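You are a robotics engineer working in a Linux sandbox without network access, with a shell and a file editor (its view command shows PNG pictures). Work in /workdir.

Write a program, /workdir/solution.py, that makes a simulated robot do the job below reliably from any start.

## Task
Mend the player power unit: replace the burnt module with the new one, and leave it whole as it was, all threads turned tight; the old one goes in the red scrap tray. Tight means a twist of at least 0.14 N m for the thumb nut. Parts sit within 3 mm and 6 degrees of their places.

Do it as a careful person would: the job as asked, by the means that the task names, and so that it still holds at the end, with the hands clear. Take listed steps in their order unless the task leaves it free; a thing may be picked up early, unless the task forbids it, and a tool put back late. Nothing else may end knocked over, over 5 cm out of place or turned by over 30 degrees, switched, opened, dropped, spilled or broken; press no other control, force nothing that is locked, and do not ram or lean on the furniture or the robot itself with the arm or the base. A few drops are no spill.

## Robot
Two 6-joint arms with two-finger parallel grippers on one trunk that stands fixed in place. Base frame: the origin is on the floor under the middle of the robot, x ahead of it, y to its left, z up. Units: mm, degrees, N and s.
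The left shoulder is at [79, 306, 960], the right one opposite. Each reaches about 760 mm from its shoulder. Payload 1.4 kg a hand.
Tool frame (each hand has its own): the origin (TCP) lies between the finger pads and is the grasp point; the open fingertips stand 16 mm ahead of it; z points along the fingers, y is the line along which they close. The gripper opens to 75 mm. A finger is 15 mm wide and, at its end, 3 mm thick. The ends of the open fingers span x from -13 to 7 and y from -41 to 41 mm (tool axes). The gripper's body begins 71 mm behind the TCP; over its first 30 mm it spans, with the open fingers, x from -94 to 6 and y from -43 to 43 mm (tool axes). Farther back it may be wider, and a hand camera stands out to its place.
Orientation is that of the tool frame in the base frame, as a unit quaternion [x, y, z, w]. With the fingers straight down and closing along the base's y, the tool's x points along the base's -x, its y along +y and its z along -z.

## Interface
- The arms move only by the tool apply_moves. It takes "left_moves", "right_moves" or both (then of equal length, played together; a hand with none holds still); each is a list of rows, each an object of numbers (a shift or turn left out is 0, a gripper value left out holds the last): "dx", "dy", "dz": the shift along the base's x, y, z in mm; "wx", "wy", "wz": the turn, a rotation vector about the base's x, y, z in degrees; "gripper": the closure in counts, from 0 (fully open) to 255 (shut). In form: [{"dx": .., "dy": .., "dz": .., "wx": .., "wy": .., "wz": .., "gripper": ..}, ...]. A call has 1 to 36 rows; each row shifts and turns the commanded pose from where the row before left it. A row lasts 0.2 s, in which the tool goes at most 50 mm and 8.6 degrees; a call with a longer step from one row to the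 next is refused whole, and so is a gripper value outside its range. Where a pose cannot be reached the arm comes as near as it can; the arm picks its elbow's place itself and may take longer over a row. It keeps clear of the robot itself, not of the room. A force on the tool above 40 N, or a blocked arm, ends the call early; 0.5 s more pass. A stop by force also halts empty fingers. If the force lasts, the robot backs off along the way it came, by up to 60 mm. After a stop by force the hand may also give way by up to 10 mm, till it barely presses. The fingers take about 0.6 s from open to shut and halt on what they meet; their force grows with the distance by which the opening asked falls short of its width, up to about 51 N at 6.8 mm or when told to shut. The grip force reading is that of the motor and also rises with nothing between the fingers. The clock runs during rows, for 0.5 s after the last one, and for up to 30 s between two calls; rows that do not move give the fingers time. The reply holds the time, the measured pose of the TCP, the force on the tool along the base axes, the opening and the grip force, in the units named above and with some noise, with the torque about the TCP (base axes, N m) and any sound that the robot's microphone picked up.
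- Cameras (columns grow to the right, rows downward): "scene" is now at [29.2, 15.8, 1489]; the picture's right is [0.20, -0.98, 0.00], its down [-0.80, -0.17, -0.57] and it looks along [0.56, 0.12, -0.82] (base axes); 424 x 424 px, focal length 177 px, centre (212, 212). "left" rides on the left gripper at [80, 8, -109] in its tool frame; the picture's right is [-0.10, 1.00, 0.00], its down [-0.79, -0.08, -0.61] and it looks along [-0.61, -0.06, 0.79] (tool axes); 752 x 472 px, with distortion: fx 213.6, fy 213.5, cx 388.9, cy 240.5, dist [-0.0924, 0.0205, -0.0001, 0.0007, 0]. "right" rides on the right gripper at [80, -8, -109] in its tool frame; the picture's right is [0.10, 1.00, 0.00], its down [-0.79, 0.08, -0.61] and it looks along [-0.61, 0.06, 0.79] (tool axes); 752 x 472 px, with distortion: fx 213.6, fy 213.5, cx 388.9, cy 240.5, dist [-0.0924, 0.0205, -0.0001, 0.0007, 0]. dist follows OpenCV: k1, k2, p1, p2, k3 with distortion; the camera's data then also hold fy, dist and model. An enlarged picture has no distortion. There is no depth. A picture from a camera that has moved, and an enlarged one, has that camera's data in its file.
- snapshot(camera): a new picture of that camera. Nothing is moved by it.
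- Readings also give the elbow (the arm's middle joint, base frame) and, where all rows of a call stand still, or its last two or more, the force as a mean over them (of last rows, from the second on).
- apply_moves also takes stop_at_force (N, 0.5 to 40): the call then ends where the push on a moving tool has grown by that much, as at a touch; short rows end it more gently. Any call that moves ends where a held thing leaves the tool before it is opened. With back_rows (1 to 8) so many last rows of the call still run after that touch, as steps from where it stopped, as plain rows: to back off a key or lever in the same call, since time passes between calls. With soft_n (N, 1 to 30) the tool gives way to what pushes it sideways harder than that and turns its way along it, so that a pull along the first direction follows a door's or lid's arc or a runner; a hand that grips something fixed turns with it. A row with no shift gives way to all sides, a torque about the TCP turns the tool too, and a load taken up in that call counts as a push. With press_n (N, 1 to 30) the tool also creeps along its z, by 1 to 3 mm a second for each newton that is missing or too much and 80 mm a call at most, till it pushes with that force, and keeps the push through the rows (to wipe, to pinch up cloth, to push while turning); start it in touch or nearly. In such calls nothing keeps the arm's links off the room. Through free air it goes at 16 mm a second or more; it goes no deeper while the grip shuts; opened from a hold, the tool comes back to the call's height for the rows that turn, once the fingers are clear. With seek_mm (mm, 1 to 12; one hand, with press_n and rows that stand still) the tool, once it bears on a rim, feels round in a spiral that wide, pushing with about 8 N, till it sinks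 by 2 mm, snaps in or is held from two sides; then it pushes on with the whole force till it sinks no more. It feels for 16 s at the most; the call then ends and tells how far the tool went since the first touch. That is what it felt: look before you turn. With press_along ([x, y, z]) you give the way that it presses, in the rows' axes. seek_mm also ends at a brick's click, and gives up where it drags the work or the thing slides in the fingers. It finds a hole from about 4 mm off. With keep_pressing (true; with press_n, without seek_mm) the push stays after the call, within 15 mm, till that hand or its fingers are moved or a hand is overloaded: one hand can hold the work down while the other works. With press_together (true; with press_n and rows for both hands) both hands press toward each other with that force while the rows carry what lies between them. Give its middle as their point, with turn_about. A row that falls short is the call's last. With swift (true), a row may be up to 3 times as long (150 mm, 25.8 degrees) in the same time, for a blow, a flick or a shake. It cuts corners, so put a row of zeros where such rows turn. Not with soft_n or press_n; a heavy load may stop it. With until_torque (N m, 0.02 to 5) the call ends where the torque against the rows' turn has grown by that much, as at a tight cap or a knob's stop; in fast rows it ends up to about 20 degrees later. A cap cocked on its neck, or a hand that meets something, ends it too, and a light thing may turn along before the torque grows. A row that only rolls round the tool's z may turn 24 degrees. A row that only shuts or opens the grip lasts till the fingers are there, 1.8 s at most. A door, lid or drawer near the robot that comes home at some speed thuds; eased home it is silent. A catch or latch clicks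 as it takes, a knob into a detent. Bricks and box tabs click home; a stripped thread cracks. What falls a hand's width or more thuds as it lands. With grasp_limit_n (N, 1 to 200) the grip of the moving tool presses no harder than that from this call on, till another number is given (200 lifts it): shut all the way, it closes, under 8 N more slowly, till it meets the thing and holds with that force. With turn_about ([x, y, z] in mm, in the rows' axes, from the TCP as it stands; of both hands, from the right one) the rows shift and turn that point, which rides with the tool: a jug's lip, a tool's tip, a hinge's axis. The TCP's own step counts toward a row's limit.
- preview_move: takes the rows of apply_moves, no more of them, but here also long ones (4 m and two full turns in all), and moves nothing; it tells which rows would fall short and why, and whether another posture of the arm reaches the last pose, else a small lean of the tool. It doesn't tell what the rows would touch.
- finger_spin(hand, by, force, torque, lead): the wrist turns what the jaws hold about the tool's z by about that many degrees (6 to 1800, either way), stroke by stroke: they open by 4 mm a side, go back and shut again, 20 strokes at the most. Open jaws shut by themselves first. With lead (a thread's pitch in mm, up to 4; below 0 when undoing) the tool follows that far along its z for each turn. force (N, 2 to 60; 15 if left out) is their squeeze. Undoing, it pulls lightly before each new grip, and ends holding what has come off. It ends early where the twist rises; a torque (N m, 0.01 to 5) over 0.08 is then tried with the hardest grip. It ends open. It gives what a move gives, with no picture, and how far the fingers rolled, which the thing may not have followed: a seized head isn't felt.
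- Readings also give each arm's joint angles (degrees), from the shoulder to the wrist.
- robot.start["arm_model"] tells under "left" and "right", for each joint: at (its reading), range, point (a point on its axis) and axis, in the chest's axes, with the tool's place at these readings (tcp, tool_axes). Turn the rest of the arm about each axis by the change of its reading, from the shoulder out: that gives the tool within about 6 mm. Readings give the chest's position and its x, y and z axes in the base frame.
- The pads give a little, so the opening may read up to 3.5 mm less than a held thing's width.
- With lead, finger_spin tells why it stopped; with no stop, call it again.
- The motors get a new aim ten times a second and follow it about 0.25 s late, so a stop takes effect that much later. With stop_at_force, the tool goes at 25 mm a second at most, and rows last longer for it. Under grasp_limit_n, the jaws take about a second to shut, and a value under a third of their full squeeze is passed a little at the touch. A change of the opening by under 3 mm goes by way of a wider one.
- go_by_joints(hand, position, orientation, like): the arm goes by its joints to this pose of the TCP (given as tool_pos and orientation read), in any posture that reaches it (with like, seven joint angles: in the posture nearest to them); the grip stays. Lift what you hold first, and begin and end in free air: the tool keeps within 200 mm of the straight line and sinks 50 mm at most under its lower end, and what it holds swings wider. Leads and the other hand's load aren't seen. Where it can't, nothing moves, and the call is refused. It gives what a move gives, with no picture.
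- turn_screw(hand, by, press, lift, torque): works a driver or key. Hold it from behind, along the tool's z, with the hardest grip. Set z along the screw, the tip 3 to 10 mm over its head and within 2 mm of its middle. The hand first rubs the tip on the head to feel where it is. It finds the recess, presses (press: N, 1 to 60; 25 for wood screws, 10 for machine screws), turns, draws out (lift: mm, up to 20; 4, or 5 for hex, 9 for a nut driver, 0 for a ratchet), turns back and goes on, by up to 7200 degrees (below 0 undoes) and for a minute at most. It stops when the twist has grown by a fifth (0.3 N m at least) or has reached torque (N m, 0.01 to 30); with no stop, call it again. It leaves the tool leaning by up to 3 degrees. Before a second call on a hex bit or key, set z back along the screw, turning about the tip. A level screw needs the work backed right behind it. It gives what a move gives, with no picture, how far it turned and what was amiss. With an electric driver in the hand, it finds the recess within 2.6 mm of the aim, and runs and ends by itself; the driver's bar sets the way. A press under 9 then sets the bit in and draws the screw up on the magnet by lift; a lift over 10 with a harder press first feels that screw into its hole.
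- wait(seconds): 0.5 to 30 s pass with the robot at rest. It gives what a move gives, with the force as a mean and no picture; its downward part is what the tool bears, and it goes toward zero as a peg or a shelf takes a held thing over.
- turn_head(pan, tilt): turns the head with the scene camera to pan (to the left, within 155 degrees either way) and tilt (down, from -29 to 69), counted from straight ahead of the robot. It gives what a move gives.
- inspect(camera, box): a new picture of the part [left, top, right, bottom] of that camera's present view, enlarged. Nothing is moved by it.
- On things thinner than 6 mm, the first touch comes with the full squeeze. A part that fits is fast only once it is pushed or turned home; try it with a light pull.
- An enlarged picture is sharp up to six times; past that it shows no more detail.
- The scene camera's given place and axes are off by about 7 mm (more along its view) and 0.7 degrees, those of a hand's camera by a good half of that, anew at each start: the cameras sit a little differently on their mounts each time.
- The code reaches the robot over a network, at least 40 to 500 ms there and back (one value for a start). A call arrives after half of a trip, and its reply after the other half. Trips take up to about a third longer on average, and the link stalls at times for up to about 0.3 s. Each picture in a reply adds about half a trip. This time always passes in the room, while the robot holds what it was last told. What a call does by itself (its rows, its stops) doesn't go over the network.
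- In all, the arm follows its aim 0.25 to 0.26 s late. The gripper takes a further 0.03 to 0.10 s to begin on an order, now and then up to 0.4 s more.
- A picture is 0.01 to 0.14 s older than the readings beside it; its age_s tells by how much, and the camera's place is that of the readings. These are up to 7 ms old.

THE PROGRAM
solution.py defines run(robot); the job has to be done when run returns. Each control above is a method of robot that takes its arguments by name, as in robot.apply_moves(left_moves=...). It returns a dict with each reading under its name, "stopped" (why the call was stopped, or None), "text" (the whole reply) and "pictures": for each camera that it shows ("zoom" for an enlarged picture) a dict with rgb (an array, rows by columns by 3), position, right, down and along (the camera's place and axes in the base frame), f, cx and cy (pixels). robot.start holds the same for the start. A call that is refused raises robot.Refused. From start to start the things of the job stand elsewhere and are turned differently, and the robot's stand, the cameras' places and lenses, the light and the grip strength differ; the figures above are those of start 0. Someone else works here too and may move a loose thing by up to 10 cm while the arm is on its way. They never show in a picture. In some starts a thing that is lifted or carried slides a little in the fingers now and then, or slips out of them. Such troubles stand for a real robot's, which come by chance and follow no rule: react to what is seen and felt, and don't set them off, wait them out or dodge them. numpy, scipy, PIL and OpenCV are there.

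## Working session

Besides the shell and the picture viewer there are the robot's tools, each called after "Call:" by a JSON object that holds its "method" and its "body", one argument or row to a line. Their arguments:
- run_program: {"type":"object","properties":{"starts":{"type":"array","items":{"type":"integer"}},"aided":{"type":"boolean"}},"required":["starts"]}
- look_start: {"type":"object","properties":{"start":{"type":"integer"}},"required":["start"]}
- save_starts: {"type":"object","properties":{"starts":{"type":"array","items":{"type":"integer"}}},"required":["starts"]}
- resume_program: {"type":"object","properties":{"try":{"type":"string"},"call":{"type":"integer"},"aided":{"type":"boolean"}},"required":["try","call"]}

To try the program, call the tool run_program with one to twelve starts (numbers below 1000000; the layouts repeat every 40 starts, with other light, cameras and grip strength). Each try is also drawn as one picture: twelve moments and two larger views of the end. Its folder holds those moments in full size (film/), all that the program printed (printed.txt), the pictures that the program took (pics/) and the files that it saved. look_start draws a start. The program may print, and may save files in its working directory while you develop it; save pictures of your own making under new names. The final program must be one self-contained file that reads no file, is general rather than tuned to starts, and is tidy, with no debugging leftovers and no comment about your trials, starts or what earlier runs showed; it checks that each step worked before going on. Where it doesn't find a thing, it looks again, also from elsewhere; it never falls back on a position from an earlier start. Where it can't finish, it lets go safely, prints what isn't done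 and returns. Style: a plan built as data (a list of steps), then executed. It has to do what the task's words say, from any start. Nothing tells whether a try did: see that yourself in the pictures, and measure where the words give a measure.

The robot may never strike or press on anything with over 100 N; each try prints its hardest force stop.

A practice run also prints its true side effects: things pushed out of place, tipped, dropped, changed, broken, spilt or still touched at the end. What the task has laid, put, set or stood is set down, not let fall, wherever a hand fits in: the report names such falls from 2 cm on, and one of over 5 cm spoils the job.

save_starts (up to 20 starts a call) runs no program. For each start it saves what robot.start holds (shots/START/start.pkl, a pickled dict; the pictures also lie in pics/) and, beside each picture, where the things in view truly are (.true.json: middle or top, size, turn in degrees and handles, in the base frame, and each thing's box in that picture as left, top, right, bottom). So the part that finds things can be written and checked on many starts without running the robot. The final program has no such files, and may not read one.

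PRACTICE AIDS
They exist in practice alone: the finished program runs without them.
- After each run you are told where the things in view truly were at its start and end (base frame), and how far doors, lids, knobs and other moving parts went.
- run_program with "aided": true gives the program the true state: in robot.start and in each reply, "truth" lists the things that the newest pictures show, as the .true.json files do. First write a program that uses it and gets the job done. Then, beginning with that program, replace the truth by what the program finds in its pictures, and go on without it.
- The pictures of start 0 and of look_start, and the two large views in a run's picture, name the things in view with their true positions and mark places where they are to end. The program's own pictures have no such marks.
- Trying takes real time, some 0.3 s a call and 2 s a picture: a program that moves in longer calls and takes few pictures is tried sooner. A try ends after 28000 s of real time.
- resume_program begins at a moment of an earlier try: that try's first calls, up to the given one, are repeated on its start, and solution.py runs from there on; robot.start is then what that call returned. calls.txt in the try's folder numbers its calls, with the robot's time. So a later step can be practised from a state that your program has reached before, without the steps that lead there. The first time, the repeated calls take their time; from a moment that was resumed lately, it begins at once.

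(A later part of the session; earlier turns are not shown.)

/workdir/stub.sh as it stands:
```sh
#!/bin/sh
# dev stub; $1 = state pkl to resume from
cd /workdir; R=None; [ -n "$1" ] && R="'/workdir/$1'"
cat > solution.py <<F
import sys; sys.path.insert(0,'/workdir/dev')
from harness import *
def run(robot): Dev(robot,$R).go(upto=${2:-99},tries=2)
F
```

```bash
cd /workdir; cat src/50_arm.py src/40_world.py
```

```text
# ---------------------------------------------------------------- one arm

def counts(opening):
    return int(np.clip(round(255 * (1 - opening / 75)), 0, 255))


def row_between(A, B):
    values = np.r_[B[:3, 3] - A[:3, 3], rotvec(B[:3, :3] @ A[:3, :3].T)]
    return dict(zip(("dx", "dy", "dz", "wx", "wy", "wz"), map(float, values)))


class Link:
    """The calls to the robot, with its latest readings and what it has heard."""

    def __init__(self, robot):
        self.robot, self.readings, self.heard = robot, robot.start, ""

    def call(self, name, **arguments):
        try:
            reply = getattr(self.robot, name)(**arguments)
        except self.robot.Refused as refusal:
            raise Setback(f"{name} was refused: {refusal}") from refusal
        if "left_tool_pos" in reply:
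            self.readings = reply
        self.heard += "".join(line for line in reply["text"].splitlines() if line.startswith("heard"))
        return reply

    def zoom(self, camera, pixels):
        """An enlarged picture that takes in these pixels of the camera's plain view."""
        size = np.array(self.robot.start["pictures"][camera]["rgb"].shape[1::-1])
        low, high = np.clip(pixels.min(0), 0, size), np.clip(pixels.max(0), 0, size)
        extent = size * np.clip(((high - low) / size).max(), 1 / 6, 1)
        corner = np.clip((low + high - extent) / 2, 0, size - extent)
        reply = self.call("inspect", camera=camera, box=[int(round(v)) for v in (*corner, *(corner + extent))])
        return View(reply["pictures"]["zoom"], camera)


JOINT_SLACK = np.array([0.12, 0.28, 0.24, 0.22, 0.16, 0.15])    # degrees by which friction holds a joint back
SLACK_RATE = np.array([2, 6, 2, 2, 2, 3])                       # how fast that is taken up as the joint turns


class Arm:
    """Moves are given as true poses; the filter turns them into poses as the motors read them."""

    def __init__(self, link, world, name):
        self.link, self.world, self.name, self.linkage = link, world, name, world.links[name]
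        self.slack, self.lead = np.zeros((2, 6))        # how far the aim is ahead: for friction, and to push

    def reading(self, key):
        return np.array(self.link.readings[f"{self.name}_{key}"], float)

    def joints(self):
        return self.linkage.inverse(read_pose(self.link.readings, self.name))

    def tool(self):
        return self.world.tool(self.name, self.joints())

    def eye(self):
        return (self.tool() @ self.world.mounts[self.name])[:3, 3]

    def opening(self):
        return float(self.reading("opening"))

    def joints_for(self, T):
        return self.linkage.inverse(T) - self.world.state[World.JOINTS[self.name]]

    def margin(self, T):
        return self.linkage.margin(self.joints_for(T))

    def heading(self, point):
        """The direction in which the arm points to reach this point."""
        x, y = np.asarray(point)[:2] - self.linkage.base[:2]
        return np.degrees(np.arctan2(y, x))

    def body(self, T, opening):
        """Balls (x, y, z, radius) that stand for the hand and the forearm at a tool pose."""
        hand = hand_points(round(opening))
        elbow, wrist, knuckle = self.linkage.joints_at(self.linkage.inverse(T))
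        links = np.r_[np.linspace(elbow, wrist, 8), [knuckle]]
        return np.r_[np.c_[apply(T, hand[:, :3]), hand[:, 3]], np.c_[links, np.full(len(links), 38)]]

    def follow(self, path, down=None, opening=None, **options):
        """A row for each item of the path: a pose to pass, or an opening that the fingers go to.

        With down the tool is in touch, and the aim ends so far ahead that it pushes down with that force.
        """
        q = self.joints()
        aim, rows, lead = self.linkage.forward(q + self.slack + self.lead), [], self.lead
        start, slack = q, self.slack / 2
        for count, item in enumerate(path, 1):
            if np.isscalar(item):
                rows.append({"gripper": counts(item)})
                continue
            before, q = q, self.joints_for(item)
            self.slack = slack = np.clip(slack + SLACK_RATE * (q - before), -JOINT_SLACK, JOINT_SLACK)
            self.lead = lead + (self.linkage.give(q, -UP * (down or 0)) - lead) * count / len(path)
            last, aim = aim, self.linkage.forward(q + self.slack + self.lead)
            rows.append(row_between(last, aim))
        if opening is not None:
            rows[0]["gripper"] = counts(opening)
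        for first in range(0, len(rows), 36):
            self.call("apply_moves", **{self.name + "_moves": rows[first:first + 36]}, **options)
        if down is not None:
            self.lead = self.lead + q - self.joints()
        elif np.abs(q - start).max() < 3:
            self.slack = np.clip(self.slack + 0.7 * (q - self.joints()), -1.3 * JOINT_SLACK, 1.3 * JOINT_SLACK)

    def call(self, name, **arguments):
        """A call that moves this arm; an early stop is a setback."""
        reply = self.link.call(name, **arguments)
        if reply["stopped"]:
            self.slack, self.lead = np.zeros((2, 6))
            raise Setback(f"the {self.name} arm {reply['stopped']}")
        return reply

    def grip(self, opening):
        self.follow([opening])
        return self.opening()

    def line(self, T, step=12.0, rows=1, **options):
        start = self.tool()
        length, angle = apart(start, T)
        count = max(rows, int(length / step) + 1, int(angle / 5) + 1)
        self.follow([blend(start, T, (i + 1) / count) for i in range(count)], **options)

    def shift(self, dx=0.0, dy=0.0, dz=0.0, **options):
        self.line(shifted(self.tool(), dx, dy, dz), **options)

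    def push(self, down, **options):
        """Push straight down with this force; below zero, pull up."""
        self.line(self.tool(), rows=3, down=down, **options)

    def settle(self, T, tolerance=1.2):
        """Go there, with small moves after it till the readings agree or something bears the hand."""
        self.line(T, rows=2)
        for _ in range(3 if tolerance > 1 else 6):
            miss, force = T[:3, 3] - self.tool()[:3, 3], self.reading("contact_force")[2]
            if miss[2] < -2 and force > 6:
                self.lead = self.linkage.give(self.joints(), -UP * force)
                self.push(0)
                break
            if norm(miss[:2]) < tolerance and abs(miss[2]) < 1.5 * tolerance:
                break
            self.line(blend(self.tool(), T, 0.85))

    def sink(self, depth):
        """Aim lower by depth; gives how far the tool is then kept above its aim."""
        goal = shifted(self.world.tool(self.name, self.joints() + self.lead), dz=-depth)
        self.line(goal, step=4, down=0)
        return self.tool()[2, 3] - goal[2, 3]

    def sweep(self, A, B, step=50.0, turn=18.0):
        """Poses on a way that keeps within reach: the knuckle goes round the base, the wrist by its joints."""
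        ends = []
        for T in (A, B):
            q = self.linkage.inverse(T)
            knuckle = self.linkage.joints_at(q)[2] - self.linkage.base
            ends.append(np.r_[q[0], np.hypot(*knuckle[:2]), knuckle[2], q[1:4].sum(), q[4:]])
        change = np.abs(ends[1] - ends[0])
        length = norm([np.radians(change[0]) * max(ends[0][1], ends[1][1]), change[1], change[2]])
        count = int(np.ceil(max(length / step, (change[0] + change[3:].sum()) / turn, 1)))
        poses = []
        for share in np.r_[(np.arange(count) + 0.5) / count, 1]:
            heading, radius, z, pitch, yaw, roll = ends[0] + share * (ends[1] - ends[0])
            R = rot(z=heading) @ rot(y=pitch) @ rot(x=yaw) @ rot(z=roll)
            poses.append(pose(self.linkage.base + rot(z=heading) @ (radius, 0, z) + R @ self.linkage.hand, R))
        return poses

    def raised(self, T, level, inward=0.0):
        """The pose at another height, drawn toward the base by inward and as much more as the reach needs."""
        outward = rot(z=self.heading(T[:3, 3]))[:, 0]
        poses = [shifted(T, *(-outward[:2] * back), level - T[2, 3]) for back in np.arange(inward, inward + 200, 8)]
        return next((P for P in poses if self.margin(P) > 1.5), poses[0])

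    def look(self, points):
        """An enlarged picture that takes in these points of the room."""
        lens = self.link.robot.start["pictures"][self.name]
        seen = apply(inv(self.tool() @ self.world.mounts[self.name]), points)
        rays = seen[:, :2] / np.maximum(seen[:, 2:], 20)
        square = np.minimum((rays ** 2).sum(1, keepdims=True), 4)
        rays *= 1 + lens["dist"][0] * square + lens["dist"][1] * square ** 2
        view = self.link.zoom(self.name, rays * lens["f"] + (lens["cx"], lens["cy"]))
        self.world.note_posture(view)
        return view


# ---------------------------------------------------------------- what is known about the robot and the bench

class World:
    """A Kalman filter over the robot's errors, the bench's height and the unit's place."""

    JOINTS = {"left": slice(0, 6), "right": slice(6, 12)}
    MOUNT = {"left": slice(12, 18), "right": slice(18, 24), "scene": slice(24, 30)}
    UNIT, BENCH = slice(30, 33), 33

    def __init__(self, start):
        self.state = np.zeros(34)
        self.state[self.BENCH] = BENCH_HEIGHT
        self.spread = np.diag(np.r_[[2.0] * 12, ([3.5] * 3 + [0.4] * 3) * 2, 5, 5, 8, [0.6] * 3, 30, 30, 10, 8] ** 2)
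        self.links, self.mounts, self.last_joints = {}, {}, {}
        for hand in self.JOINTS:
            self.links[hand] = Linkage(start["arm_model"][hand], np.array(start["chest position"]))
            self.mounts[hand] = inv(read_pose(start, hand)) @ View(start["pictures"][hand], hand).given

    def bench(self, state=None):
        return flat(0, 0, (self.state if state is None else state)[self.BENCH])

    def unit(self, state=None):
        state = self.state if state is None else state
        x, y, yaw = state[self.UNIT]
        return flat(x, y, state[self.BENCH], yaw)

    def tool(self, hand, joints, state=None):
        return self.links[hand].forward(joints + (self.state if state is None else state)[self.JOINTS[hand]])

    def joints_in(self, view):
        return self.links[view.camera].inverse(view.given @ inv(self.mounts[view.camera]))

    def camera(self, view, state=None):
        state = self.state if state is None else state
        place = view.given
        if view.camera != "scene":
            place = self.tool(view.camera, self.joints_in(view), state) @ self.mounts[view.camera]
        return place @ untwist(state[self.MOUNT[view.camera]])

    def loosen(self, part, sigmas):
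        index = np.arange(len(self.state))[part]
        self.spread[index, index] += np.square(sigmas)

    def note_posture(self, view):
        """The joints' errors change a little with the posture."""
        if view.camera != "scene":
            joints = self.joints_in(view)
            change = np.abs(joints - self.last_joints.get(view.camera, joints))
            self.loosen(self.JOINTS[view.camera], 0.05 + 0.002 * change[3:].max() + 0.008 * change[:3].max())
            self.last_joints[view.camera] = joints

    def sensitivity(self, function, state):
        """Twist of a pose, in its own frame, per unit of each state."""
        back = inv(function(state))
        return np.stack([twist(back @ function(state + 0.01 * e)) / 0.01 for e in np.eye(len(state))], 1)

    def expect(self, view, parent, local, slack):
        """A thing's pose in the camera's frame and its covariance; slack is along the parent's axes."""
        def seen(state):
            return inv(self.camera(view, state)) @ parent(state) @ local
        turn = np.kron(np.eye(2), local[:3, :3].T)
        own = turn @ np.diag(np.square(slack) + 1e-4) @ turn.T
        slope = self.sensitivity(seen, self.state)
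        return seen, own, slope @ self.spread @ slope.T + own

    def search(self, view, shape, parent, local, slack, blockers=()):
        """blockers: solids with their poses in the room."""
        seen, _, spread = self.expect(view, parent, local, slack)
        back = inv(self.camera(view))
        return search_shape(view, shape, seen(self.state), spread, [(solid, back @ T) for solid, T in blockers])

    def learn(self, view, fit, parent, local, slack):
        """Take a fit in."""
        seen, own, _ = self.expect(view, parent, local, slack)
        noise = own + np.linalg.inv(fit.information + 1e-6 * np.eye(6)) + np.diag([0.1] * 3 + [0.05] * 3) ** 2
        state = self.state
        for _ in range(3):
            slope = self.sensitivity(seen, state)
            gain = self.spread @ slope.T @ np.linalg.inv(slope @ self.spread @ slope.T + noise)
            state = self.state + gain @ (twist(inv(seen(state)) @ fit.pose) + slope @ (state - self.state))
        self.state = state
        self.spread = self.spread - gain @ slope @ self.spread
        self.spread = (self.spread + self.spread.T) / 2


def read_pose(readings, hand):
    return pose(readings[hand + "_tool_pos"], Rotation.from_quat(readings[hand + "_orientation"]).as_matrix())
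```

```bash
cd /workdir; rm -rf /tmp/src_045; cp -r src /tmp/src_045; ./stub.sh; cat solution.py; df -h /workdir | tail -1
```

```text
import sys; sys.path.insert(0,'/workdir/dev')
from harness import *
def run(robot): Dev(robot,None).go(upto=99,tries=2)
/dev/vda        252G  6.5G   75G   8% /
```

Call:
{"method": "run_program", "body": {
  "starts": [53,72,73,76],
  "aided": true
}}

```text
start 53: the program ran to its end; ended at 626 s after 388 calls; force stops 0; side effects: pu module is still touched; picture: runs/045_start53/film.png
truly, at the start (base frame, mm): power unit case middle [537.0, 145.0, 780.0], turned -116.0 degrees; vented cover middle [537.0, 145.0, 793.0], turned -116.0 degrees; new module middle [569.0, -106.0, 757.0], turned 78.0 degrees; thumb nut middle [571.0, 215.0, 809.0], turned -116.0 degrees; thumb nut middle [503.0, 75.0, 809.0], turned -116.0 degrees; red scrap tray top [490.0, -75.0, 754.0], turned -90.0 degrees; scrap tray middle [490.0, -75.0, 760.0], turned -90.0 degrees; parts pad middle [615.0, -55.0, 754.0], turned -90.0 degrees; power unit leaflet middle [539.0, -375.0, 883.0], turned -90.0 degrees
truly, at the end (base frame, mm): power unit case middle [262.0, 439.0, 981.0], turned 36.0 degrees; heat sink middle [569.0, 471.0, 756.0], turned -21.0 degrees; vented cover middle [479.0, 561.0, 777.0], turned -97.0 degrees; new module middle [249.0, 422.0, 974.0], turned 36.0 degrees; heat sink clamp middle [568.0, 417.0, 759.0], turned -26.0 degrees; thumb nut middle [482.0, 381.0, 757.0], turned 101.0 degrees; thumb nut middle [536.0, 384.0, 757.0], turned -76.0 degrees; burnt module middle [495.0, -78.0, 761.0], turned -41.0 degrees; red scrap tray top [490.0, -75.0, 754.0], turned -90.0 degrees; power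 unit leaflet middle [539.0, -375.0, 883.0], turned -90.0 degrees
truly, parts that move: pump release button slides from 0 (shut) to 2 (open) mm: -0 at the start, -0 to -0 on the way, -0 at the end; pump plunger slides from 0 (shut) to 36 (open) mm: -0 at the start, -0 to -0 on the way, -0 at the end; tweezers leg turns from 0 (shut) to 4 (open) degrees: -0 at the start, -0 to -0 on the way, -0 at the end; narrow ribbon cable turns from -12 (shut) to 80 (open) degrees: 2 at the start, 2 to 2 on the way, 2 at the end; top grey drawer unit drawer slides from 0 (shut) to 455 (open) mm: 0 at the start, 0 to 0 on the way, 0 at the end
fit new module: the power unit does not show where it stood
fit new module: the power unit is not in sight
fit new module: the power unit is not in sight
fit new module: the power unit is not in sight
fit new module: the power unit is not in sight
fit new module: the power unit is not in sight
fit new module: the power unit is not in sight
fit new module: the power unit is not in sight
fit new module: the power unit is not in sight
fit new module: the power unit is not in sight
fit new module: the power unit is not in sight
fit new module: the power unit is not in sight

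start 72: the program ran to its end; ended at 1261 s after 720 calls; force stops 0; side effects: none; picture: runs/045_start72/film.png
truly, at the start (base frame, mm): power unit case middle [416.0, 130.0, 780.0], turned -98.0 degrees; heat sink middle [413.0, 150.0, 781.0], turned -98.0 degrees; vented cover middle [416.0, 130.0, 793.0], turned -98.0 degrees; new module middle [482.0, -110.0, 762.0], turned -131.0 degrees; thumb nut middle [428.0, 207.0, 809.0], turned -98.0 degrees; thumb nut middle [405.0, 52.0, 809.0], turned -98.0 degrees; red scrap tray top [376.0, -61.0, 754.0], turned -115.0 degrees; scrap tray middle [376.0, -61.0, 760.0], turned -115.0 degrees; parts pad middle [512.0, -87.0, 754.0], turned -117.0 degrees; power unit leaflet middle [431.0, -453.0, 883.0], turned -92.0 degrees
truly, at the end (base frame, mm): power unit case middle [411.0, 126.0, 780.0], turned -99.0 degrees; heat sink middle [409.0, 147.0, 781.0], turned -98.0 degrees; vented cover middle [412.0, 126.0, 793.0], turned -99.0 degrees; new module middle [409.0, 147.0, 771.0], turned -99.0 degrees; heat sink clamp middle [409.0, 147.0, 789.0], turned -99.0 degrees; thumb nut middle [424.0, 203.0, 809.0], turned -81.0 degrees; thumb nut middle [399.0, 49.0, 809.0], turned 103.0 degrees; burnt module middle [379.0, -65.0, 761.0], turned -49.0 degrees; red scrap tray top [377.0, -62.0, 754.0], turned -115.0 degrees; power unit leaflet middle [431.0, -453.0, 883.0], turned -92.0 degrees; scrap tray middle [377.0, -62.0, 760.0], turned -115.0 degrees
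truly, parts that move: tweezers leg turns from 0 (shut) to 4 (open) degrees: -0 at the start, -0 to -0 on the way, -0 at the end; meter dial turns from 0 (shut) to 180 (open) degrees: 90 at the start, 90 to 90 on the way, 90 at the end; narrow ribbon cable turns from -12 (shut) to 80 (open) degrees: 2 at the start, 2 to 2 on the way, 2 at the end; pump release button slides from 0 (shut) to 2 (open) mm: -0 at the start, -0 to -0 on the way, -0 at the end; pump plunger slides from 0 (shut) to 36 (open) mm: -0 at the start, -0 to -0 on the way, -0 at the end; wide ribbon cable turns from -12 (shut) to 80 (open) degrees: -0 at the start, -0 to -0 on the way, -0 at the end
fit new module: the new module is not where it was taken to be
fit new module: the new module does not show where it lay
reached step 16 1261.0 #720

start 73: the program ran to its end; ended at 1228 s after 642 calls; force stops 0; side effects: none; picture: runs/045_start73/film.png
truly, at the start (base frame, mm): power unit case middle [530.0, 52.0, 780.0], turned -75.0 degrees; vented cover middle [530.0, 52.0, 793.0], turned -75.0 degrees; new module middle [624.0, -123.0, 766.0], turned 164.0 degrees; thumb nut middle [510.0, 128.0, 809.0], turned -75.0 degrees; red scrap tray top [490.0, -175.0, 754.0], turned -90.0 degrees; scrap tray middle [490.0, -175.0, 760.0], turned -90.0 degrees; parts pad middle [613.0, -133.0, 754.0], turned -96.0 degrees; power unit leaflet middle [516.0, -466.0, 883.0], turned -94.0 degrees
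truly, at the end (base frame, mm): power unit case middle [522.0, 60.0, 780.0], turned -76.0 degrees; heat sink middle [512.0, 77.0, 781.0], turned -76.0 degrees; vented cover middle [522.0, 59.0, 793.0], turned -76.0 degrees; new module middle [511.0, 78.0, 771.0], turned -76.0 degrees; heat sink clamp middle [511.0, 78.0, 789.0], turned -76.0 degrees; thumb nut middle [503.0, 135.0, 809.0], turned 180.0 degrees; thumb nut middle [541.0, -16.0, 809.0], turned -91.0 degrees; burnt module middle [485.0, -165.0, 761.0], turned -49.0 degrees; red scrap tray top [493.0, -179.0, 754.0], turned -90.0 degrees; power unit leaflet middle [516.0, -466.0, 883.0], turned -94.0 degrees; scrap tray middle [493.0, -179.0, 760.0], turned -90.0 degrees
truly, parts that move: tweezers leg turns from 0 (shut) to 4 (open) degrees: -0 at the start, -0 to -0 on the way, -0 at the end; pump release button slides from 0 (shut) to 2 (open) mm: -0 at the start, -0 to -0 on the way, -0 at the end; pump plunger slides from 0 (shut) to 36 (open) mm: -0 at the start, -0 to -0 on the way, -0 at the end; narrow ribbon cable turns from -12 (shut) to 80 (open) degrees: 2 at the start, 2 to 2 on the way, 2 at the end
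reached step 16 1227.4 #642

start 76: the program ran to its end; ended at 1276 s after 760 calls; force stops 0; side effects: none; picture: runs/045_start76/film.png
truly, at the start (base frame, mm): power unit case middle [521.0, 217.0, 780.0], turned -80.0 degrees; heat sink middle [512.0, 235.0, 781.0], turned -80.0 degrees; vented cover middle [521.0, 217.0, 793.0], turned -80.0 degrees; new module middle [652.0, 96.0, 757.0], turned 165.0 degrees; thumb nut middle [508.0, 293.0, 809.0], turned -80.0 degrees; thumb nut middle [535.0, 140.0, 809.0], turned -80.0 degrees; red scrap tray top [570.0, -34.0, 754.0], turned 165.0 degrees; scrap tray middle [570.0, -34.0, 760.0], turned 165.0 degrees
truly, at the end (base frame, mm): power unit case middle [519.0, 216.0, 780.0], turned -81.0 degrees; heat sink middle [511.0, 235.0, 781.0], turned -80.0 degrees; vented cover middle [520.0, 217.0, 793.0], turned -81.0 degrees; new module middle [510.0, 235.0, 771.0], turned -80.0 degrees; heat sink clamp middle [510.0, 235.0, 789.0], turned -80.0 degrees; thumb nut middle [507.0, 293.0, 809.0], turned -174.0 degrees; thumb nut middle [532.0, 139.0, 809.0], turned 171.0 degrees; burnt module middle [572.0, -37.0, 761.0], turned -34.0 degrees; red scrap tray top [572.0, -36.0, 754.0], turned 165.0 degrees; power unit leaflet middle [578.0, -372.0, 883.0], turned -91.0 degrees
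truly, parts that move: pump release button slides from 0 (shut) to 2 (open) mm: -0 at the start, -0 to -0 on the way, -0 at the end; pump plunger slides from 0 (shut) to 36 (open) mm: -0 at the start, -0 to -0 on the way, -0 at the end; tweezers leg turns from 0 (shut) to 4 (open) degrees: -0 at the start, -0 to -0 on the way, -0 at the end; narrow ribbon cable turns from -12 (shut) to 80 (open) degrees: 2 at the start, 2 to 2 on the way, 2 at the end
reached step 16 1275.4 #760
```

```bash
cd /workdir; grep -n "=====\|!!!!!" runs/045_start53/log.txt | head -30; awk '/===== 8/{f=1} f' runs/045_start53/log.txt | grep -n "" | sed -n '1,400p' | grep -A70 -m1 "offer" | cut -c1-190
```

```text
1:===== 0 ('survey',)   0.0 #0 02:51:21 cpu 1
12:===== 1 ('draw_near',)  20.7 #10 02:52:15 cpu 21
27:===== 2 ('unscrew', 'left nut')  48.8 #24 02:52:57 cpu 24
107:===== 3 ('unscrew', 'right nut') 179.5 #94 02:56:18 cpu 38
176:===== 4 ('take_off', 'cover') 294.6 #154 02:58:31 cpu 53
195:===== 5 ('take_off', 'clamp') 324.1 #172 02:59:07 cpu 61
227:===== 6 ('take_off', 'heat sink') 372.3 #203 03:00:13 cpu 71
247:===== 7 ('scrap', 'burnt module') 400.4 #222 03:01:06 cpu 82
282:===== 8 ('fit', 'new module') 454.0 #256 03:03:23 cpu 101
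379:!!!!! fit new module: the power unit does not show where it stood
385:!!!!! fit new module: the power unit is not in sight
389:!!!!! fit new module: the power unit is not in sight
393:!!!!! fit new module: the power unit is not in sight
397:!!!!! fit new module: the power unit is not in sight
401:!!!!! fit new module: the power unit is not in sight
405:!!!!! fit new module: the power unit is not in sight
409:!!!!! fit new module: the power unit is not in sight
413:!!!!! fit new module: the power unit is not in sight
417:!!!!! fit new module: the power unit is not in sight
421:!!!!! fit new module: the power unit is not in sight
425:!!!!! fit new module: the power unit is not in sight
50:544.3 #294 l travel<offer U [-19.4  -5.6  70.2] F [-0.8, 0.2, -1.4] op 19.0   
51:544.3 #295 v106_case l sc 0.93 n 300 d [-5.7  2.8 -1.1] [0.4 0.5 0.2] 2.6s
52:544.3 #296 v107_newmodule l sc 1.00 n 74 d [0.2 0.4 0.1] [-1.1 -0.4 -1.3] 0.2s
53:544.3 #296 v108_newmodule l sc 0.94 n 67 d [-0.1 -0.5  0.3] [ 1.   0.2 -1.3] 0.2s
54:548.5 #297 l settle<offer U [-19.   -5.5  38.7] F [0.4, -0.4, 0.1] op 19.0   
55:548.5 #298 v109_case l sc 0.93 n 284 d [-0.2  0.3 -0. ] [0.1 0.  0.1] 0.2s
56:548.5 #299 v110_newmodule l sc 0.99 n 74 d [-0.5 -0.2  0. ] [0.5 0.3 0.6] 0.2s
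57:548.5 #299 v111_newmodule l sc 0.73 n 67 d [0.5 0.2 0.1] [-0.4 -0.5  0.6] 0.3s
58:550.9 #300 l settle<feel_in U [-18.6  -6.8  29.8] F [0.4, 0.1, 1.0] op 19.0   
59:551.6 #301 l settle<feel_in U [-19.8  -5.5  31.2] F [1.1, 0.3, -0.7] op 19.0   
60:552.4 #302 l settle<feel_in U [-18.4  -7.3  29.4] F [-2.3, 0.1, 0.7] op 19.0   
61:553.2 #303 l settle<feel_in U [-19.7  -6.1  30.6] F [-0.1, -0.3, -0.2] op 19.0   
62:554.2 #304 l sink<lower U [-19.4  -5.1  28.4] F [-0.9, 0.2, 1.8] op 19.0   
63:555.2 #305 l sink<lower U [-19.8  -4.9  28. ] F [-0.7, -0.9, 3.5] op 19.0   
64:      off new module lower [-0.67  1.23  3.27] tilt 0.4 [([-21.0, -4.0, 25.0], 1)]
65:      off new module rub_in [-0.67  1.23  3.27] tilt 0.4 [([-21.0, -4.0, 25.0], 1)]
66:556.4 #306 l push<rub_in U [-19.7  -4.8  28.4] F [-0.3, -0.8, 2.1] op 19.0 lead -3.6  
67:562.7 #307 l rub_in<feel_in U [-19.5  -7.2  26.2] F [0.2, -1.0, -0.2] op 19.0 lead -3.6  
68:563.7 #308 l sink<lower U [-18.4  -7.1  24.4] F [-0.5, -0.6, 4.4] op 19.0   
69:      off new module lower [ 0.7  -1.09 -0.38] tilt 0.4 [([-20.0, -7.0, 21.0], 0)]
70:      off new module feel_in [ 0.7  -1.09 -0.38] tilt 0.4 [([-20.0, -7.0, 21.0], 0)]
71:565.1 #309 l push<press_home U [-17.9  -7.7  24.3] F [-1.5, 0.1, 3.1] op 19.0 lead -7.1  
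72:566.3 #310 l push<press_home U [-19.1  -7.7  24. ] F [0.8, 0.3, 4.8] op 19.0 lead -12.8  
73:567.5 #311 l push<press_home U [-19.5  -8.   23.5] F [-0.4, -0.5, 8.4] op 19.0 lead -18.4  
74:568.9 #312 l push<press_home U [-18.2  -7.3  24.8] F [-1.1, 0.2, 1.9] op 19.0   
75:570.0 #313 l settle<feel_in U [-18.2  -6.1  29. ] F [1.0, -0.5, -1.0] op 19.0   
76:570.8 #314 l settle<feel_in U [-19.3  -5.2  30.7] F [0.3, 0.7, 0.0] op 19.0   
77:571.6 #315 l settle<feel_in U [-19.   -7.3  30.4] F [0.0, -0.6, -0.1] op 19.0   
78:572.4 #316 l settle<feel_in U [-18.9  -6.2  30.6] F [-0.3, -0.1, 0.2] op 19.0   
79:573.4 #317 l sink<lower U [-19.   -5.4  28.5] F [0.1, 0.0, 1.5] op 19.0   
80:574.4 #318 l sink<lower U [-19.1  -5.2  28.3] F [0.5, 0.7, 3.1] op 19.0   
81:      off new module lower [-0.06  0.97  3.56] tilt 0.5 [([-21.0, -5.0, 25.0], 1)]
82:      off new module rub_in [-0.06  0.97  3.56] tilt 0.5 [([-21.0, -5.0, 25.0], 1)]
83:575.6 #319 l push<rub_in U [-19.   -5.3  28.5] F [1.1, 0.6, 3.1] op 19.0 lead -3.6  
84:581.9 #320 l rub_in<feel_in U [-19.5  -7.6  26.5] F [0.7, -0.6, 0.4] op 19.0 lead -3.6  
85:582.9 #321 l sink<lower U [-18.6  -7.5  24.4] F [-0.6, 0.1, 2.1] op 19.0   
86:      off new module lower [ 0.51 -1.47 -0.37] tilt 0.3 [([-20.0, -7.0, 21.0], 0)]
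87:      off new module feel_in [ 0.51 -1.47 -0.37] tilt 0.3 [([-20.0, -7.0, 21.0], 0)]
88:584.1 #322 l push<press_home U [-18.7  -7.8  24.4] F [-0.6, 0.4, 2.4] op 19.0 lead -7.1  
89:585.3 #323 l push<press_home U [-19.4  -7.8  24. ] F [1.6, 0.0, 4.9] op 19.0 lead -12.8  
90:586.5 #324 l push<press_home U [-20.1  -8.6  23.6] F [-0.4, -0.2, 6.8] op 19.0 lead -18.3  
91:587.7 #325 l push<press_home U [-20.2  -7.3  25.1] F [-0.6, -0.1, 0.1] op 19.0   
92:588.9 #326 l push<withdraw U [-20.1  -7.4  25.2] F [-1.2, -1.0, -0.5] op 19.0   
93:590.1 #327 l withdraw<mate U [-21.1 -15.   50.1] F [1.1, 0.3, -4.9] op 19.0   ['heard: snap']
94:591.8 #328 l travel<offer U [-19.6  -6.   67.3] F [0.6, 0.3, -4.6] op 19.0   
95:591.8 #329 v112_case l sc 0.15 n 289 d [-0.2  1.1  0.3] [0.2 0.  0. ] 0.4s
96:591.8 #330 v113_case l sc 0.26 n 261 d [ 8.2 14.   0.9] [ 0.2 -0.  -0.3] 3.5s
97:591.8 #331 v114_case l sc 0.51 n 184 d [74.9 13.1  0.2] [ 0.  -0.  -0.6] 4.0s
98:!!!!! fit new module: the power unit does not show where it stood
99:601.3 #332 l withdraw<recover U [-19.6  -5.  101. ] F [-0.2, 0.0, -4.6] op 19.0   
100:606.2 #334 l travel<stand_back U [-179.3 -228.8  232.4] F [-0.5, -0.2, -4.8] op 19.0   
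101:606.2 #338 v115_find_case s [] 0.0s
102:606.2 #338 v116_find_case s [] 0.0s
103:606.2 #338 v117_find_case s [] 0.0s
104:!!!!! fit new module: the power unit is not in sight
105:608.1 #343 v118_find_case s [] 0.0s
106:608.1 #343 v119_find_case s [] 0.0s
107:608.1 #343 v120_find_case s [] 0.0s
108:!!!!! fit new module: the power unit is not in sight
109:610.0 #348 v121_find_case s [] 0.0s
110:610.0 #348 v122_find_case s [] 0.0s
111:610.0 #348 v123_find_case s [] 0.0s
112:!!!!! fit new module: the power unit is not in sight
113:611.8 #353 v124_find_case s [] 0.0s
114:611.8 #353 v125_find_case s [] 0.0s
115:611.8 #353 v126_find_case s [] 0.0s
116:!!!!! fit new module: the power unit is not in sight
117:613.6 #358 v127_find_case s [] 0.0s
118:613.6 #358 v128_find_case s [] 0.0s
119:613.6 #358 v129_find_case s [] 0.0s
120:!!!!! fit new module: the power unit is not in sight
```

```bash
cd /workdir; for f in runs/04[0-5]*/log.txt runs/03[0-9]*/log.txt; do awk -v F=$(dirname $f | cut -c6-) '/=====/{st=$2} (st==8||st==10) && /off .* feel_in/{last=$0; sub(/^ +off /,"",last)} (st==8||st==10) && /press_home/{n++} (st==8||st==10) && /heard: snap/{print F, st, $4, $3, "|", last, "| pushes", n; n=0; last=""}' $f; done | cut -c1-170 | tail -70
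```

```text
040_start15 8 push<press_home l |  | pushes 2
040_start15 10 sink<lower l |  | pushes 2
040_start2 8 sink<lower l |  | pushes 
040_start2 10 sink<lower l |  | pushes 3
040_start34 8 sink<lower l |  | pushes 
040_start34 10 sink<lower l |  | pushes 27
041_start11 8 push<press_home l | new module feel_in [-0.22 -0.29  1.02] tilt 0.0 [([-20.0, -5.0, 22.0], 1)] | pushes 1
041_start25 8 sink<lower l |  | pushes 
041_start25 10 sink<lower l | new module feel_in [-0.95  0.37 -1.22] tilt 0.2 [([-20.0, -5.0, 21.0], 0)] | pushes 3
041_start34 8 push<press_home l | new module feel_in [-1.37 -0.03  1.19] tilt 0.1 [([-20.0, -6.0, 22.0], 0)] | pushes 1
041_start34 10 push<press_home l | clamp feel_in [ 0.03 -0.57  0.42] tilt 0.5 [([-20.0, -6.0, 40.0], 1)] | pushes 4
041_start7 8 sink<lower l |  | pushes 
041_start7 10 sink<lower l | new module feel_in [0.25 0.48 0.53] tilt 0.1 [([-20.0, -6.0, 21.0], 1)] | pushes 3
045_start53 8 withdraw<mate l | new module feel_in [ 0.51 -1.47 -0.37] tilt 0.3 [([-20.0, -7.0, 21.0], 0)] | pushes 8
045_start72 8 sink<lower l |  | pushes 
045_start72 10 sink<lower l | new module feel_in [-0.03 -0.84 -0.89] tilt 0.3 [([-19.0, -6.0, 21.0], 0)] | pushes 3
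045_start73 8 sink<lower l |  | pushes 
045_start73 10 sink<lower l | new module feel_in [-0.65  0.02 -0.56] tilt 0.3 [([-19.0, -6.0, 21.0], 1)] | pushes 3
045_start76 8 push<press_home l | new module feel_in [-0.04  0.33  0.92] tilt 0.4 [([-19.0, -5.0, 22.0], 0)] | pushes 1
045_start76 10 sink<lower l |  | pushes 2
032_start0 8 push<press_home l |  | pushes 1
032_start0 10 sink<mate l |  | pushes 2
032_start2 10 sink<mate l |  | pushes 7
032_start3 8 sink<mate l |  | pushes 
032_start3 10 sink<mate l |  | pushes 3
032_start7 8 sink<mate l |  | pushes 
032_start7 10 sink<mate l |  | pushes 3
037_start1 8 sink<lower l |  | pushes 
037_start1 10 sink<lower l |  | pushes 3
```

```bash
cd /workdir; sed -n 95,185p src/30_things.py; sed -n 1,12p runs/045_start53/calls.txt | cut -c1-200; grep -n "^32[5-8]" runs/045_start53/calls.txt | cut -c1-600
```

```text
def pad_shape():
    return Shape(tolerance=0.6).prism(rectangle(-28, 28, -22, 22), 0, 9, RED + LIGHT)


def leaflet_solid():
    """The leaflet on its stand and the space behind it, from the near left corner of its foot."""
    return Solid([(x, y, z) for y in (-425, 5) for x, z in ((-8, 0), (320, 0), (185, 270), (320, 270))])


def case_shape():
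    board = 10.1
    shape = Shape(tolerance=0.6).patch(rectangle(-67.8, 67.8, -36.7, 36.7), board, ORANGE)
    shape.patch(rectangle(-37.4, -30, -27.4, -19.1), board, -ORANGE, step=1.5)
    shape.patch(rectangle(22.3, 40, -4.1, 19.8), 28.4, GREEN)
    for *sides, top in ((19.4, 43.5, -8.2, 24.4, 28.35), (44.3, 63.2, -33.3, -28.3, 16.7), (-66.3, -55.4, -33.2, -21.2, 20)):
        shape.prism(rectangle(*sides), board, top)
    for x, y, top, radius in ((10.1, 29.3, 20.9, 4.15), (54.3, 24.2, 25.1, 5.1), (56.4, 10.1, 26, 5.6),
                              (54.3, -4, 22.2, 4.8), (24.15, -24.1, 21, 3.4)):
        shape.prism(circle(x, y, radius, 12), board, top - 0.6).patch(circle(x, y, 0.74 * radius, 10), top, LIGHT)
    for outline, top in ((rectangle(-66, -59, 3, 18), 21.6), (circle(-63, -8, 4.5, 8), 17.6), (rectangle(-58, 2, 23, 35), 21.6)):
        shape.prism(outline, board, top)
    for side in (1, -1):
        shape.prism(circle(78 * side, 0, 5, 6), 5, 50.5, ORANGE).prism(circle(78 * side, 0, 2.5, 8), 50.5, 61)
        shape.prism(circle(SOCKET[0] + 26 * side, SOCKET[1], 4.7, 8), board, 38)
        shape.prism(rectangle(-88, 88, 45.4 * side - 0.9, 45.4 * side + 0.9), 3, 11.1)
        shape.edge((-88, 46.3 * side, 11.1), (88, 46.3 * side, 11.1), (0, -side, -1), ANY, ((0, side, 0), UP), 4)
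        shape.edge((88 * side, -44, 3), (88 * side, 44, 3), (-side, 0, 0), ANY, step=4)
    return shape.prism(rectangle(-88, 88, -44, 44), 0, 2.9).prism(rectangle(-67, 67, -36, 36), 2.9, board - 0.3)


Paint = namedtuple("Paint", "red blue light")            # ranges of log(R / G), of log(B / G) and of the brightness
Grip = namedtuple("Grip", "depth yaw lean width")        # the pinch's depth under the top, and the hand's turn
Seat = namedtuple("Seat", "place rest inside entry lift snaps")
# Heights over the seat: it lies loose at rest, is surely in below inside, meets its mate at entry and is free at lift.


class Thing:
    """A loose thing: how it looks, how it is held, where it belongs and where it is believed to be."""

    def __init__(self, name, shape, size, paint, turns, grip=None, seat=None, weight=0.0, flip=None):
        self.name, self.shape, self.size = name, shape, np.array(size, float)
        self.paint, self.grip, self.seat, self.weight = paint, grip, seat, weight
        self.turns = turns                  # yaws that make no difference to it
        self.flip = flip                    # a half turn that does, but leaves its outline as it is
        self.round = len(turns) > 2
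        self.faces = FACES if grip and max(size) < 80 else FACES[:1]
        self.corners = np.array(list(product((-0.5, 0.5), (-0.5, 0.5), (0, 1)))) * size
        self.middle = self.corners.mean(0)
        self.solids = shape.solids if max(size) > 80 else [Solid(self.corners)]
        steps = [np.linspace(-0.5, 0.5, int(length // 20) + 2) for length in size[:2]]
        self.outline = np.array(list(product(*steps, (0, 1)))) * size
        self.on, self.place = ("unit", seat.place) if seat else (None, None)
        self.seen_by = None                 # the camera that gave its place
        self.last_known = None              # where it was when it was lost
        self.sides = deque((0, 60, -60))    # from which to look for it
        self.width = None                   # across the fingers that hold it

    def grip_pose(self, turn=0, lean=None):
        """The tool's pose in the thing's frame for the usual grip."""
        depth, yaw, usual_lean, _ = self.grip
        return downward(0, 0, self.size[2] - depth, yaw + turn, usual_lean if lean is None else lean) @ PINCH


def make_things():
    half, round_about = (0, 180), range(0, 360, 30)
    module = (32, 20, 14)
    module_grip, module_seat = Grip(1.2, 0, 15, 20), Seat(flat(*SOCKET, 14.1), 1.5, 3, 4, 30, True)
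    brass, steel = Paint((0, 0.27), (-1.2, -0.3), (30, 300)), Paint((-0.05, 0.05), (-0.07, 0.08), (115, 300))
    things = [Thing(name, nut_shape(), (21.6, 21.6, 14), brass, round_about, Grip(5, 0, 0, 21.5),
                    Seat(flat(x, 0, 52), 5, 6.4, 9, 17, False), flip=turned(np.eye(4), rot(x=180), NUT_DISC))
              for name, x in zip(NUTS, STUDS)]
    things += [
        Thing("case", case_shape(), (176, 93, 61), Paint((0.15, 0.45), (-1.5, -0.5), (90, 300)), (0,),
              seat=Seat(np.eye(4), 0, 0, 0, 0, False)),
        Thing("cover", cover_shape(), (176, 98, 54), steel, half,
              Grip(8, 90, 15, 44), Seat(flat(0, 0, 16), 0, 4, 10.5, 52, False), weight=2.2),
        Thing("clamp", clamp_shape(), (64, 11.2, 18), Paint((-0.03, 0.06), (-0.15, -0.03), (150, 300)), half,
              Grip(0.5, 0, 15, 11.1), Seat(flat(*SOCKET, 30), 2.5, 5, 8, 20, True)),
        Thing("heat sink", sink_shape(), (37, 25.2, 13), steel, half,
              Grip(3, 0, 15, 25), Seat(flat(*SOCKET, 25), 0, 1.7, 3, 22, False)),
        Thing("burnt module", module_shape(ANY), module, Paint((0.11, 0.27), (-0.25, -0.04), (40, 170)), (0,),
              module_grip, module_seat),
        Thing("new module", module_shape(BLUE), module, Paint((-0.7, -0.17), (0.15, 0.6), (40, 300)), (0,),
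              module_grip, module_seat, flip=flat(0, 0, 0, 180)),
        Thing("tray", tray_shape(), (100, 90, 20), Paint((0.45, 1.3), (-0.25, 0.05), (40, 300)), half),
        Thing("pad", pad_shape(), (56, 44, 9), Paint((0.12, 0.35), (-0.03, 0.1), (130, 300)), half)]
    things = {thing.name: thing for thing in things}
    things["new module"].on = None
    return things
1 1.3 s turn_head
2 4.8 s apply_moves
3 7.3 s apply_moves
4 7.4 s snapshot
5 7.5 s inspect
6 7.6 s inspect
7 7.8 s inspect
8 20.7 s apply_moves
9 20.8 s inspect
10 21.8 s inspect
11 33.9 s apply_moves
12 34.0 s inspect
325:325 587.7 s apply_moves
326:326 588.9 s apply_moves
327:327 590.1 s apply_moves
328:328 591.8 s apply_moves
```

```bash
cd /workdir; for s in 72 73 76; do echo == $s; awk '/=====/{st=$2; if(st>=12) printf "\n[%s %s]", $2, $(NF-4)} /Mz/{for(i=1;i<=NF;i++) if($i=="Mz") printf " %s", $(i+1)} (st==12||st==13)&&/off .*see_nut/{printf "\n  %s", substr($0,11,100)}' runs/045_start$s/log.txt | cut -c1-260; echo; done; grep -h "heard" runs/045_start7[23]/log.txt | cut -c1-150
```

```text
== 72

[12 817.2]
  right nut see_nut [ 0.04 -0.13  4.7 ] tilt 0.0 [([79.0, -1.0, 64.0], 0, -118.0)]
  right nut see_nut [ 0.08 -0.08  2.9 ] tilt 0.0 [([79.0, 1.0, 62.0], 0, 172.0)]
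  right nut see_nut [ 0.03 -0.08  1.18] tilt 0.1 [([78.0, 0.0, 60.0], 0, 101.0)]
  right nut see_nut [ 0.09 -0.05  0.69] tilt 0.1 [([78.0, -1.0, 60.0], 0, -96.0)] -0.04 0.0 -0.03 0.03 0.01 0.01 -0.02 0.04 0.03 0.04 0.05 0.02 0.04 0.03 0.04 0.03 0.05 -0.03 0.01 0.02 -0.03 0.02
  right nut see_nut [ 0.12 -0.15  0.29] tilt 0.2 [([78.0, -1.0, 59.0], 0, 69.0)] -0.07 0.0 -0.04 0.02 -0.03 -0.01 0.04 0.04 0.04 0.01 0.03 0.05 0.04 0.01 0.04 0.09 0.02 0.05 0.1 0.04 0.0 0.01 0.05 0.05 0.15 0.01 0.01
  right nut see_nut [ 0.11 -0.08 -0.13] tilt 0.1 [([78.0, -1.0, 59.0], 0, -129.0)] 0.0 -0.03 0.0 0.06 0.05 0.23 0.2 0.15 0.19 0.25 0.2 0.28 0.27 0.41 -0.01 -0.01
  right nut see_nut [ 0.08 -0.08 -0.15] tilt 0.1 [([78.0, -1.0, 59.0], 0, -158.0)]
[13 1011.5]
  left nut see_nut [ 0.19 -0.18  4.6 ] tilt 0.1 [([79.0, -0.0, 59.0], 0, -158.0)]
  left nut see_nut [ 0.21 -0.22  2.6 ] tilt 0.2 [([79.0, -0.0, 59.0], 0, -158.0)]
  left nut see_nut [ 0.15 -0.19  1.07] tilt 0.1 [([78.0, 0.0, 59.0], 0, -158.0)] 0.03 0.02 -0.02 -0.01 -0.01 0.05 0.01 0.02 0.01 0.03 0.03 0.04 0.01 0.01 0.0 0.0 0.03 0.01 0.03 0.03 0.04 0.02 -0.01
  left nut see_nut [ 0.11 -0.21  0.72] tilt 0.2 [([78.0, 0.0, 59.0], 0, -158.0)] -0.01 -0.01 0.0 0.02 0.05 0.04 0.0 0.02 0.07 0.03 0.02 0.04 0.01 0.03 0.01 0.03 0.02 0.05 0.04 0.06 0.03 0.04 0.02 -0.01 -0.02
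  left nut see_nut [ 0.18 -0.17  0.29] tilt 0.3 [([78.0, 0.0, 59.0], 0, -158.0)] -0.01 -0.03 -0.04 -0.01 0.03 -0.02 0.02 -0.05 -0.03 0.02 0.0 0.0 0.01 0.03 0.02 0.05 0.05 0.03 0.0 0.07 -0.05 0.0
  left nut see_nut [ 0.2  -0.19 -0.08] tilt 0.2 [([78.0, -1.0, 59.0], 0, -158.0)] -0.03 0.01 0.0 0.04 0.0 0.02 0.19 0.25 0.17 0.23 0.21 0.25 0.3 0.26 0.41 0.01 -0.02
  left nut see_nut [ 0.23 -0.16 -0.16] tilt 0.2 [([77.0, 0.0, 59.0], 0, -158.0)]
[14 1229.1]
[15 1256.1]
[end =====]

== 73

[12 802.2]
  right nut see_nut [-0.11  0.09  5.25] tilt 0.2 [([78.0, -0.0, 64.0], 0, 31.0)]
  right nut see_nut [-0.09  0.18  3.5 ] tilt 0.1 [([78.0, 0.0, 62.0], 0, -40.0)]
  right nut see_nut [-0.11  0.08  1.62] tilt 0.1 [([78.0, 0.0, 60.0], 0, -112.0)]
  right nut see_nut [-0.1   0.09  0.79] tilt 0.1 [([79.0, 1.0, 59.0], 0, -146.0)] -0.01 -0.01 -0.04 0.03 0.04 0.04 0.05 0.05 0.03 0.03 0.05 0.05 0.06 0.03 0.02 0.02 0.08 -0.02 0.05 0.04 0.09 0.09 0.08 0.0
  right nut see_nut [-0.07  0.19  0.57] tilt 0.2 [([79.0, 1.0, 59.0], 0, 17.0)] 0.01 -0.02 -0.03 0.08 0.14 0.29 0.2 0.18 0.18 0.25 0.32 0.38 -0.02 0.0
  right nut see_nut [-0.01  0.08  0.41] tilt 0.1 [([79.0, 1.0, 59.0], 0, -15.0)]
[13 996.2]
  left nut see_nut [-0.04 -0.06  5.33] tilt 0.1 [([-78.0, -0.0, 64.0], 0, -60.0)]
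  left nut see_nut [ 0.09 -0.09  3.4 ] tilt 0.4 [([-79.0, 0.0, 62.0], 0, -128.0)]
  left nut see_nut [-0.03 -0.11  1.75] tilt 0.3 [([-79.0, -1.0, 60.0], 0, 161.0)]
  left nut see_nut [-0.07 -0.1   0.81] tilt 0.0 [([-79.0, -1.0, 59.0], 0, 125.0)] -0.01 0.02 -0.06 0.02 0.04 0.03 0.03 0.04 0.03 0.03 0.04 0.04 0.01 0.01 0.04 0.03 -0.04 0.06 0.07 0.13 0.01 0.0
  left nut see_nut [-0.07 -0.11  0.37] tilt 0.2 [([-78.0, -0.0, 59.0], 0, -71.0)] 0.02 0.05 -0.01 0.11 0.11 0.25 0.18 0.16 0.3 0.22 0.18 0.02 0.2 0.32 0.28 0.34 0.06 -0.02
  left nut see_nut [-0.08 -0.11  0.35] tilt 0.1 [([-78.0, -0.0, 59.0], 0, -104.0)]
[14 1187.5]
[15 1219.6]
[end =====]

== 76

[12 769.7]
  right nut see_nut [0.21 0.   4.24] tilt 0.2 [([79.0, -0.0, 64.0], 0, -65.0)]
  right nut see_nut [ 0.2  -0.04  2.57] tilt 0.1 [([78.0, 0.0, 62.0], 0, -130.0)]
  right nut see_nut [0.19 0.05 0.69] tilt 0.1 [([78.0, 0.0, 60.0], 0, 159.0)] -0.01 -0.01 0.0 -0.03 -0.01 0.02 -0.04 0.03 0.02 0.04 0.01 0.03 0.05 -0.02 0.01 0.01 0.08 0.04 0.06 0.02 0.02 0.01 0.05 0.0
  right nut see_nut [0.18 0.01 0.08] tilt 0.1 [([78.0, 0.0, 60.0], 0, -36.0)] -0.01 0.07 0.04 0.01 0.01 0.01 0.0 0.03 0.03 0.03 0.03 0.04 0.06 0.06 0.06 0.01 0.03 0.02 0.02 0.02 -0.01 -0.02
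  right nut see_nut [ 0.19  0.02 -0.38] tilt 0.1 [([78.0, 0.0, 59.0], 0, 125.0)] 0.01 -0.03 -0.01 0.04 0.01 0.04 0.06 0.05 0.05 0.03 0.01 0.07 0.03 0.04 0.05 0.04 0.03 0.01 0.03 0.09 0.0 0.01
  right nut see_nut [ 0.16  0.02 -0.82] tilt 0.2 [([78.0, 0.0, 59.0], 0, -68.0)] -0.03 0.04 0.05 0.04 0.12 0.27 0.23 0.27 0.28 0.44 -0.03 0.0
  right nut see_nut [ 0.13 -0.01 -0.5 ] tilt 0.1 [([78.0, 0.0, 59.0], 0, -109.0)]
[13 994.8]
  left nut see_nut [ 0.38 -0.03  4.12] tilt 0.3 [([78.0, 0.0, 59.0], 0, -109.0)]
  left nut see_nut [ 0.25 -0.08  2.06] tilt 0.2 [([79.0, 1.0, 59.0], 0, -109.0)]
  left nut see_nut [ 0.23 -0.08  0.75] tilt 0.3 [([79.0, 1.0, 59.0], 0, -109.0)] 0.01 -0.03 -0.04 0.02 0.01 0.02 0.04 0.06 0.01 0.01 0.06 0.01 0.02 0.01 0.03 0.05 0.06 0.0 -0.01 0.03 -0.02 -0.04
  left nut see_nut [ 0.36 -0.14  0.05] tilt 0.3 [([79.0, 1.0, 59.0], 0, -109.0)] 0.03 -0.01 0.05 0.04 -0.01 0.04 0.0 0.01 -0.01 0.03 0.03 0.08 0.07 0.03 0.02 0.03 0.0 0.03 0.05 0.0 0.05 -0.03 -0.02
  left nut see_nut [ 0.27 -0.09  0.19] tilt 0.3 [([79.0, -0.0, 59.0], 0, -109.0)] 0.05 0.01 -0.03 -0.03 0.05 0.01 0.05 0.04 0.06 0.05 0.01 0.04 0.04 0.03 0.03 0.02 0.03 0.0 -0.02 0.05 0.0 -0.04 0.03
  left nut see_nut [ 0.32 -0.07 -0.4 ] tilt 0.3 [([79.0, -0.0, 59.0], 0, -109.0)] -0.01 0.03 0.05 0.03 0.03 0.03 0.04 -0.01 0.02 0.04 0.03 0.03 0.03 0.04 0.02 0.01 0.02 0.03 0.01 0.07 0.05 -0.01
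  left nut see_nut [ 0.34 -0.08 -1.06] tilt 0.2 [([78.0, -1.0, 59.0], 0, -109.0)] 0.0 -0.04 -0.01 -0.03 0.05 0.15 0.29 0.29 0.32 0.03 0.01
  left nut see_nut [ 0.28 -0.04 -1.06] tilt 0.1 [([78.0, -2.0, 59.0], 0, -109.0)]
[14 1238.6]
[15 1270.1]
[end =====]

354.2 #175 l push<draw_off U [-19.5  -3.6  53.8] F [-0.4, -0.5, -0.5] op 9.8 lead 12.7  ['heard: pop']
422.1 #217 l push<draw_off U [-18.2   2.8  36.5] F [-0.6, 0.6, 0.5] op 18.8 lead 16.0  ['heard: pop']
674.3 #323 l sink<lower U [-19.9  -7.2  26.3] F [0.1, 1.3, -1.7] op 18.9   ['heard: snap']
768.0 #382 l sink<lower U [-21.3  -7.1  45.3] F [0.4, 1.1, 3.1] op 10.1   ['heard: snap']
403.4 #186 l push<draw_off U [-19.5  -5.4  51.7] F [-0.7, 0.1, 0.6] op 9.9 lead 11.5  ['heard: pop']
476.7 #228 l push<draw_off U [-19.9   1.7  38. ] F [1.5, -0.1, -0.1] op 18.9 lead 15.5  ['heard: pop']
636.0 #301 l sink<lower U [-22.7  -6.4  25.1] F [-0.9, -0.8, 4.7] op 19.0   ['heard: snap']
735.2 #362 l sink<lower U [-20.4  -6.7  48.8] F [0.5, -0.2, 1.7] op 9.8   ['heard: snap']
```

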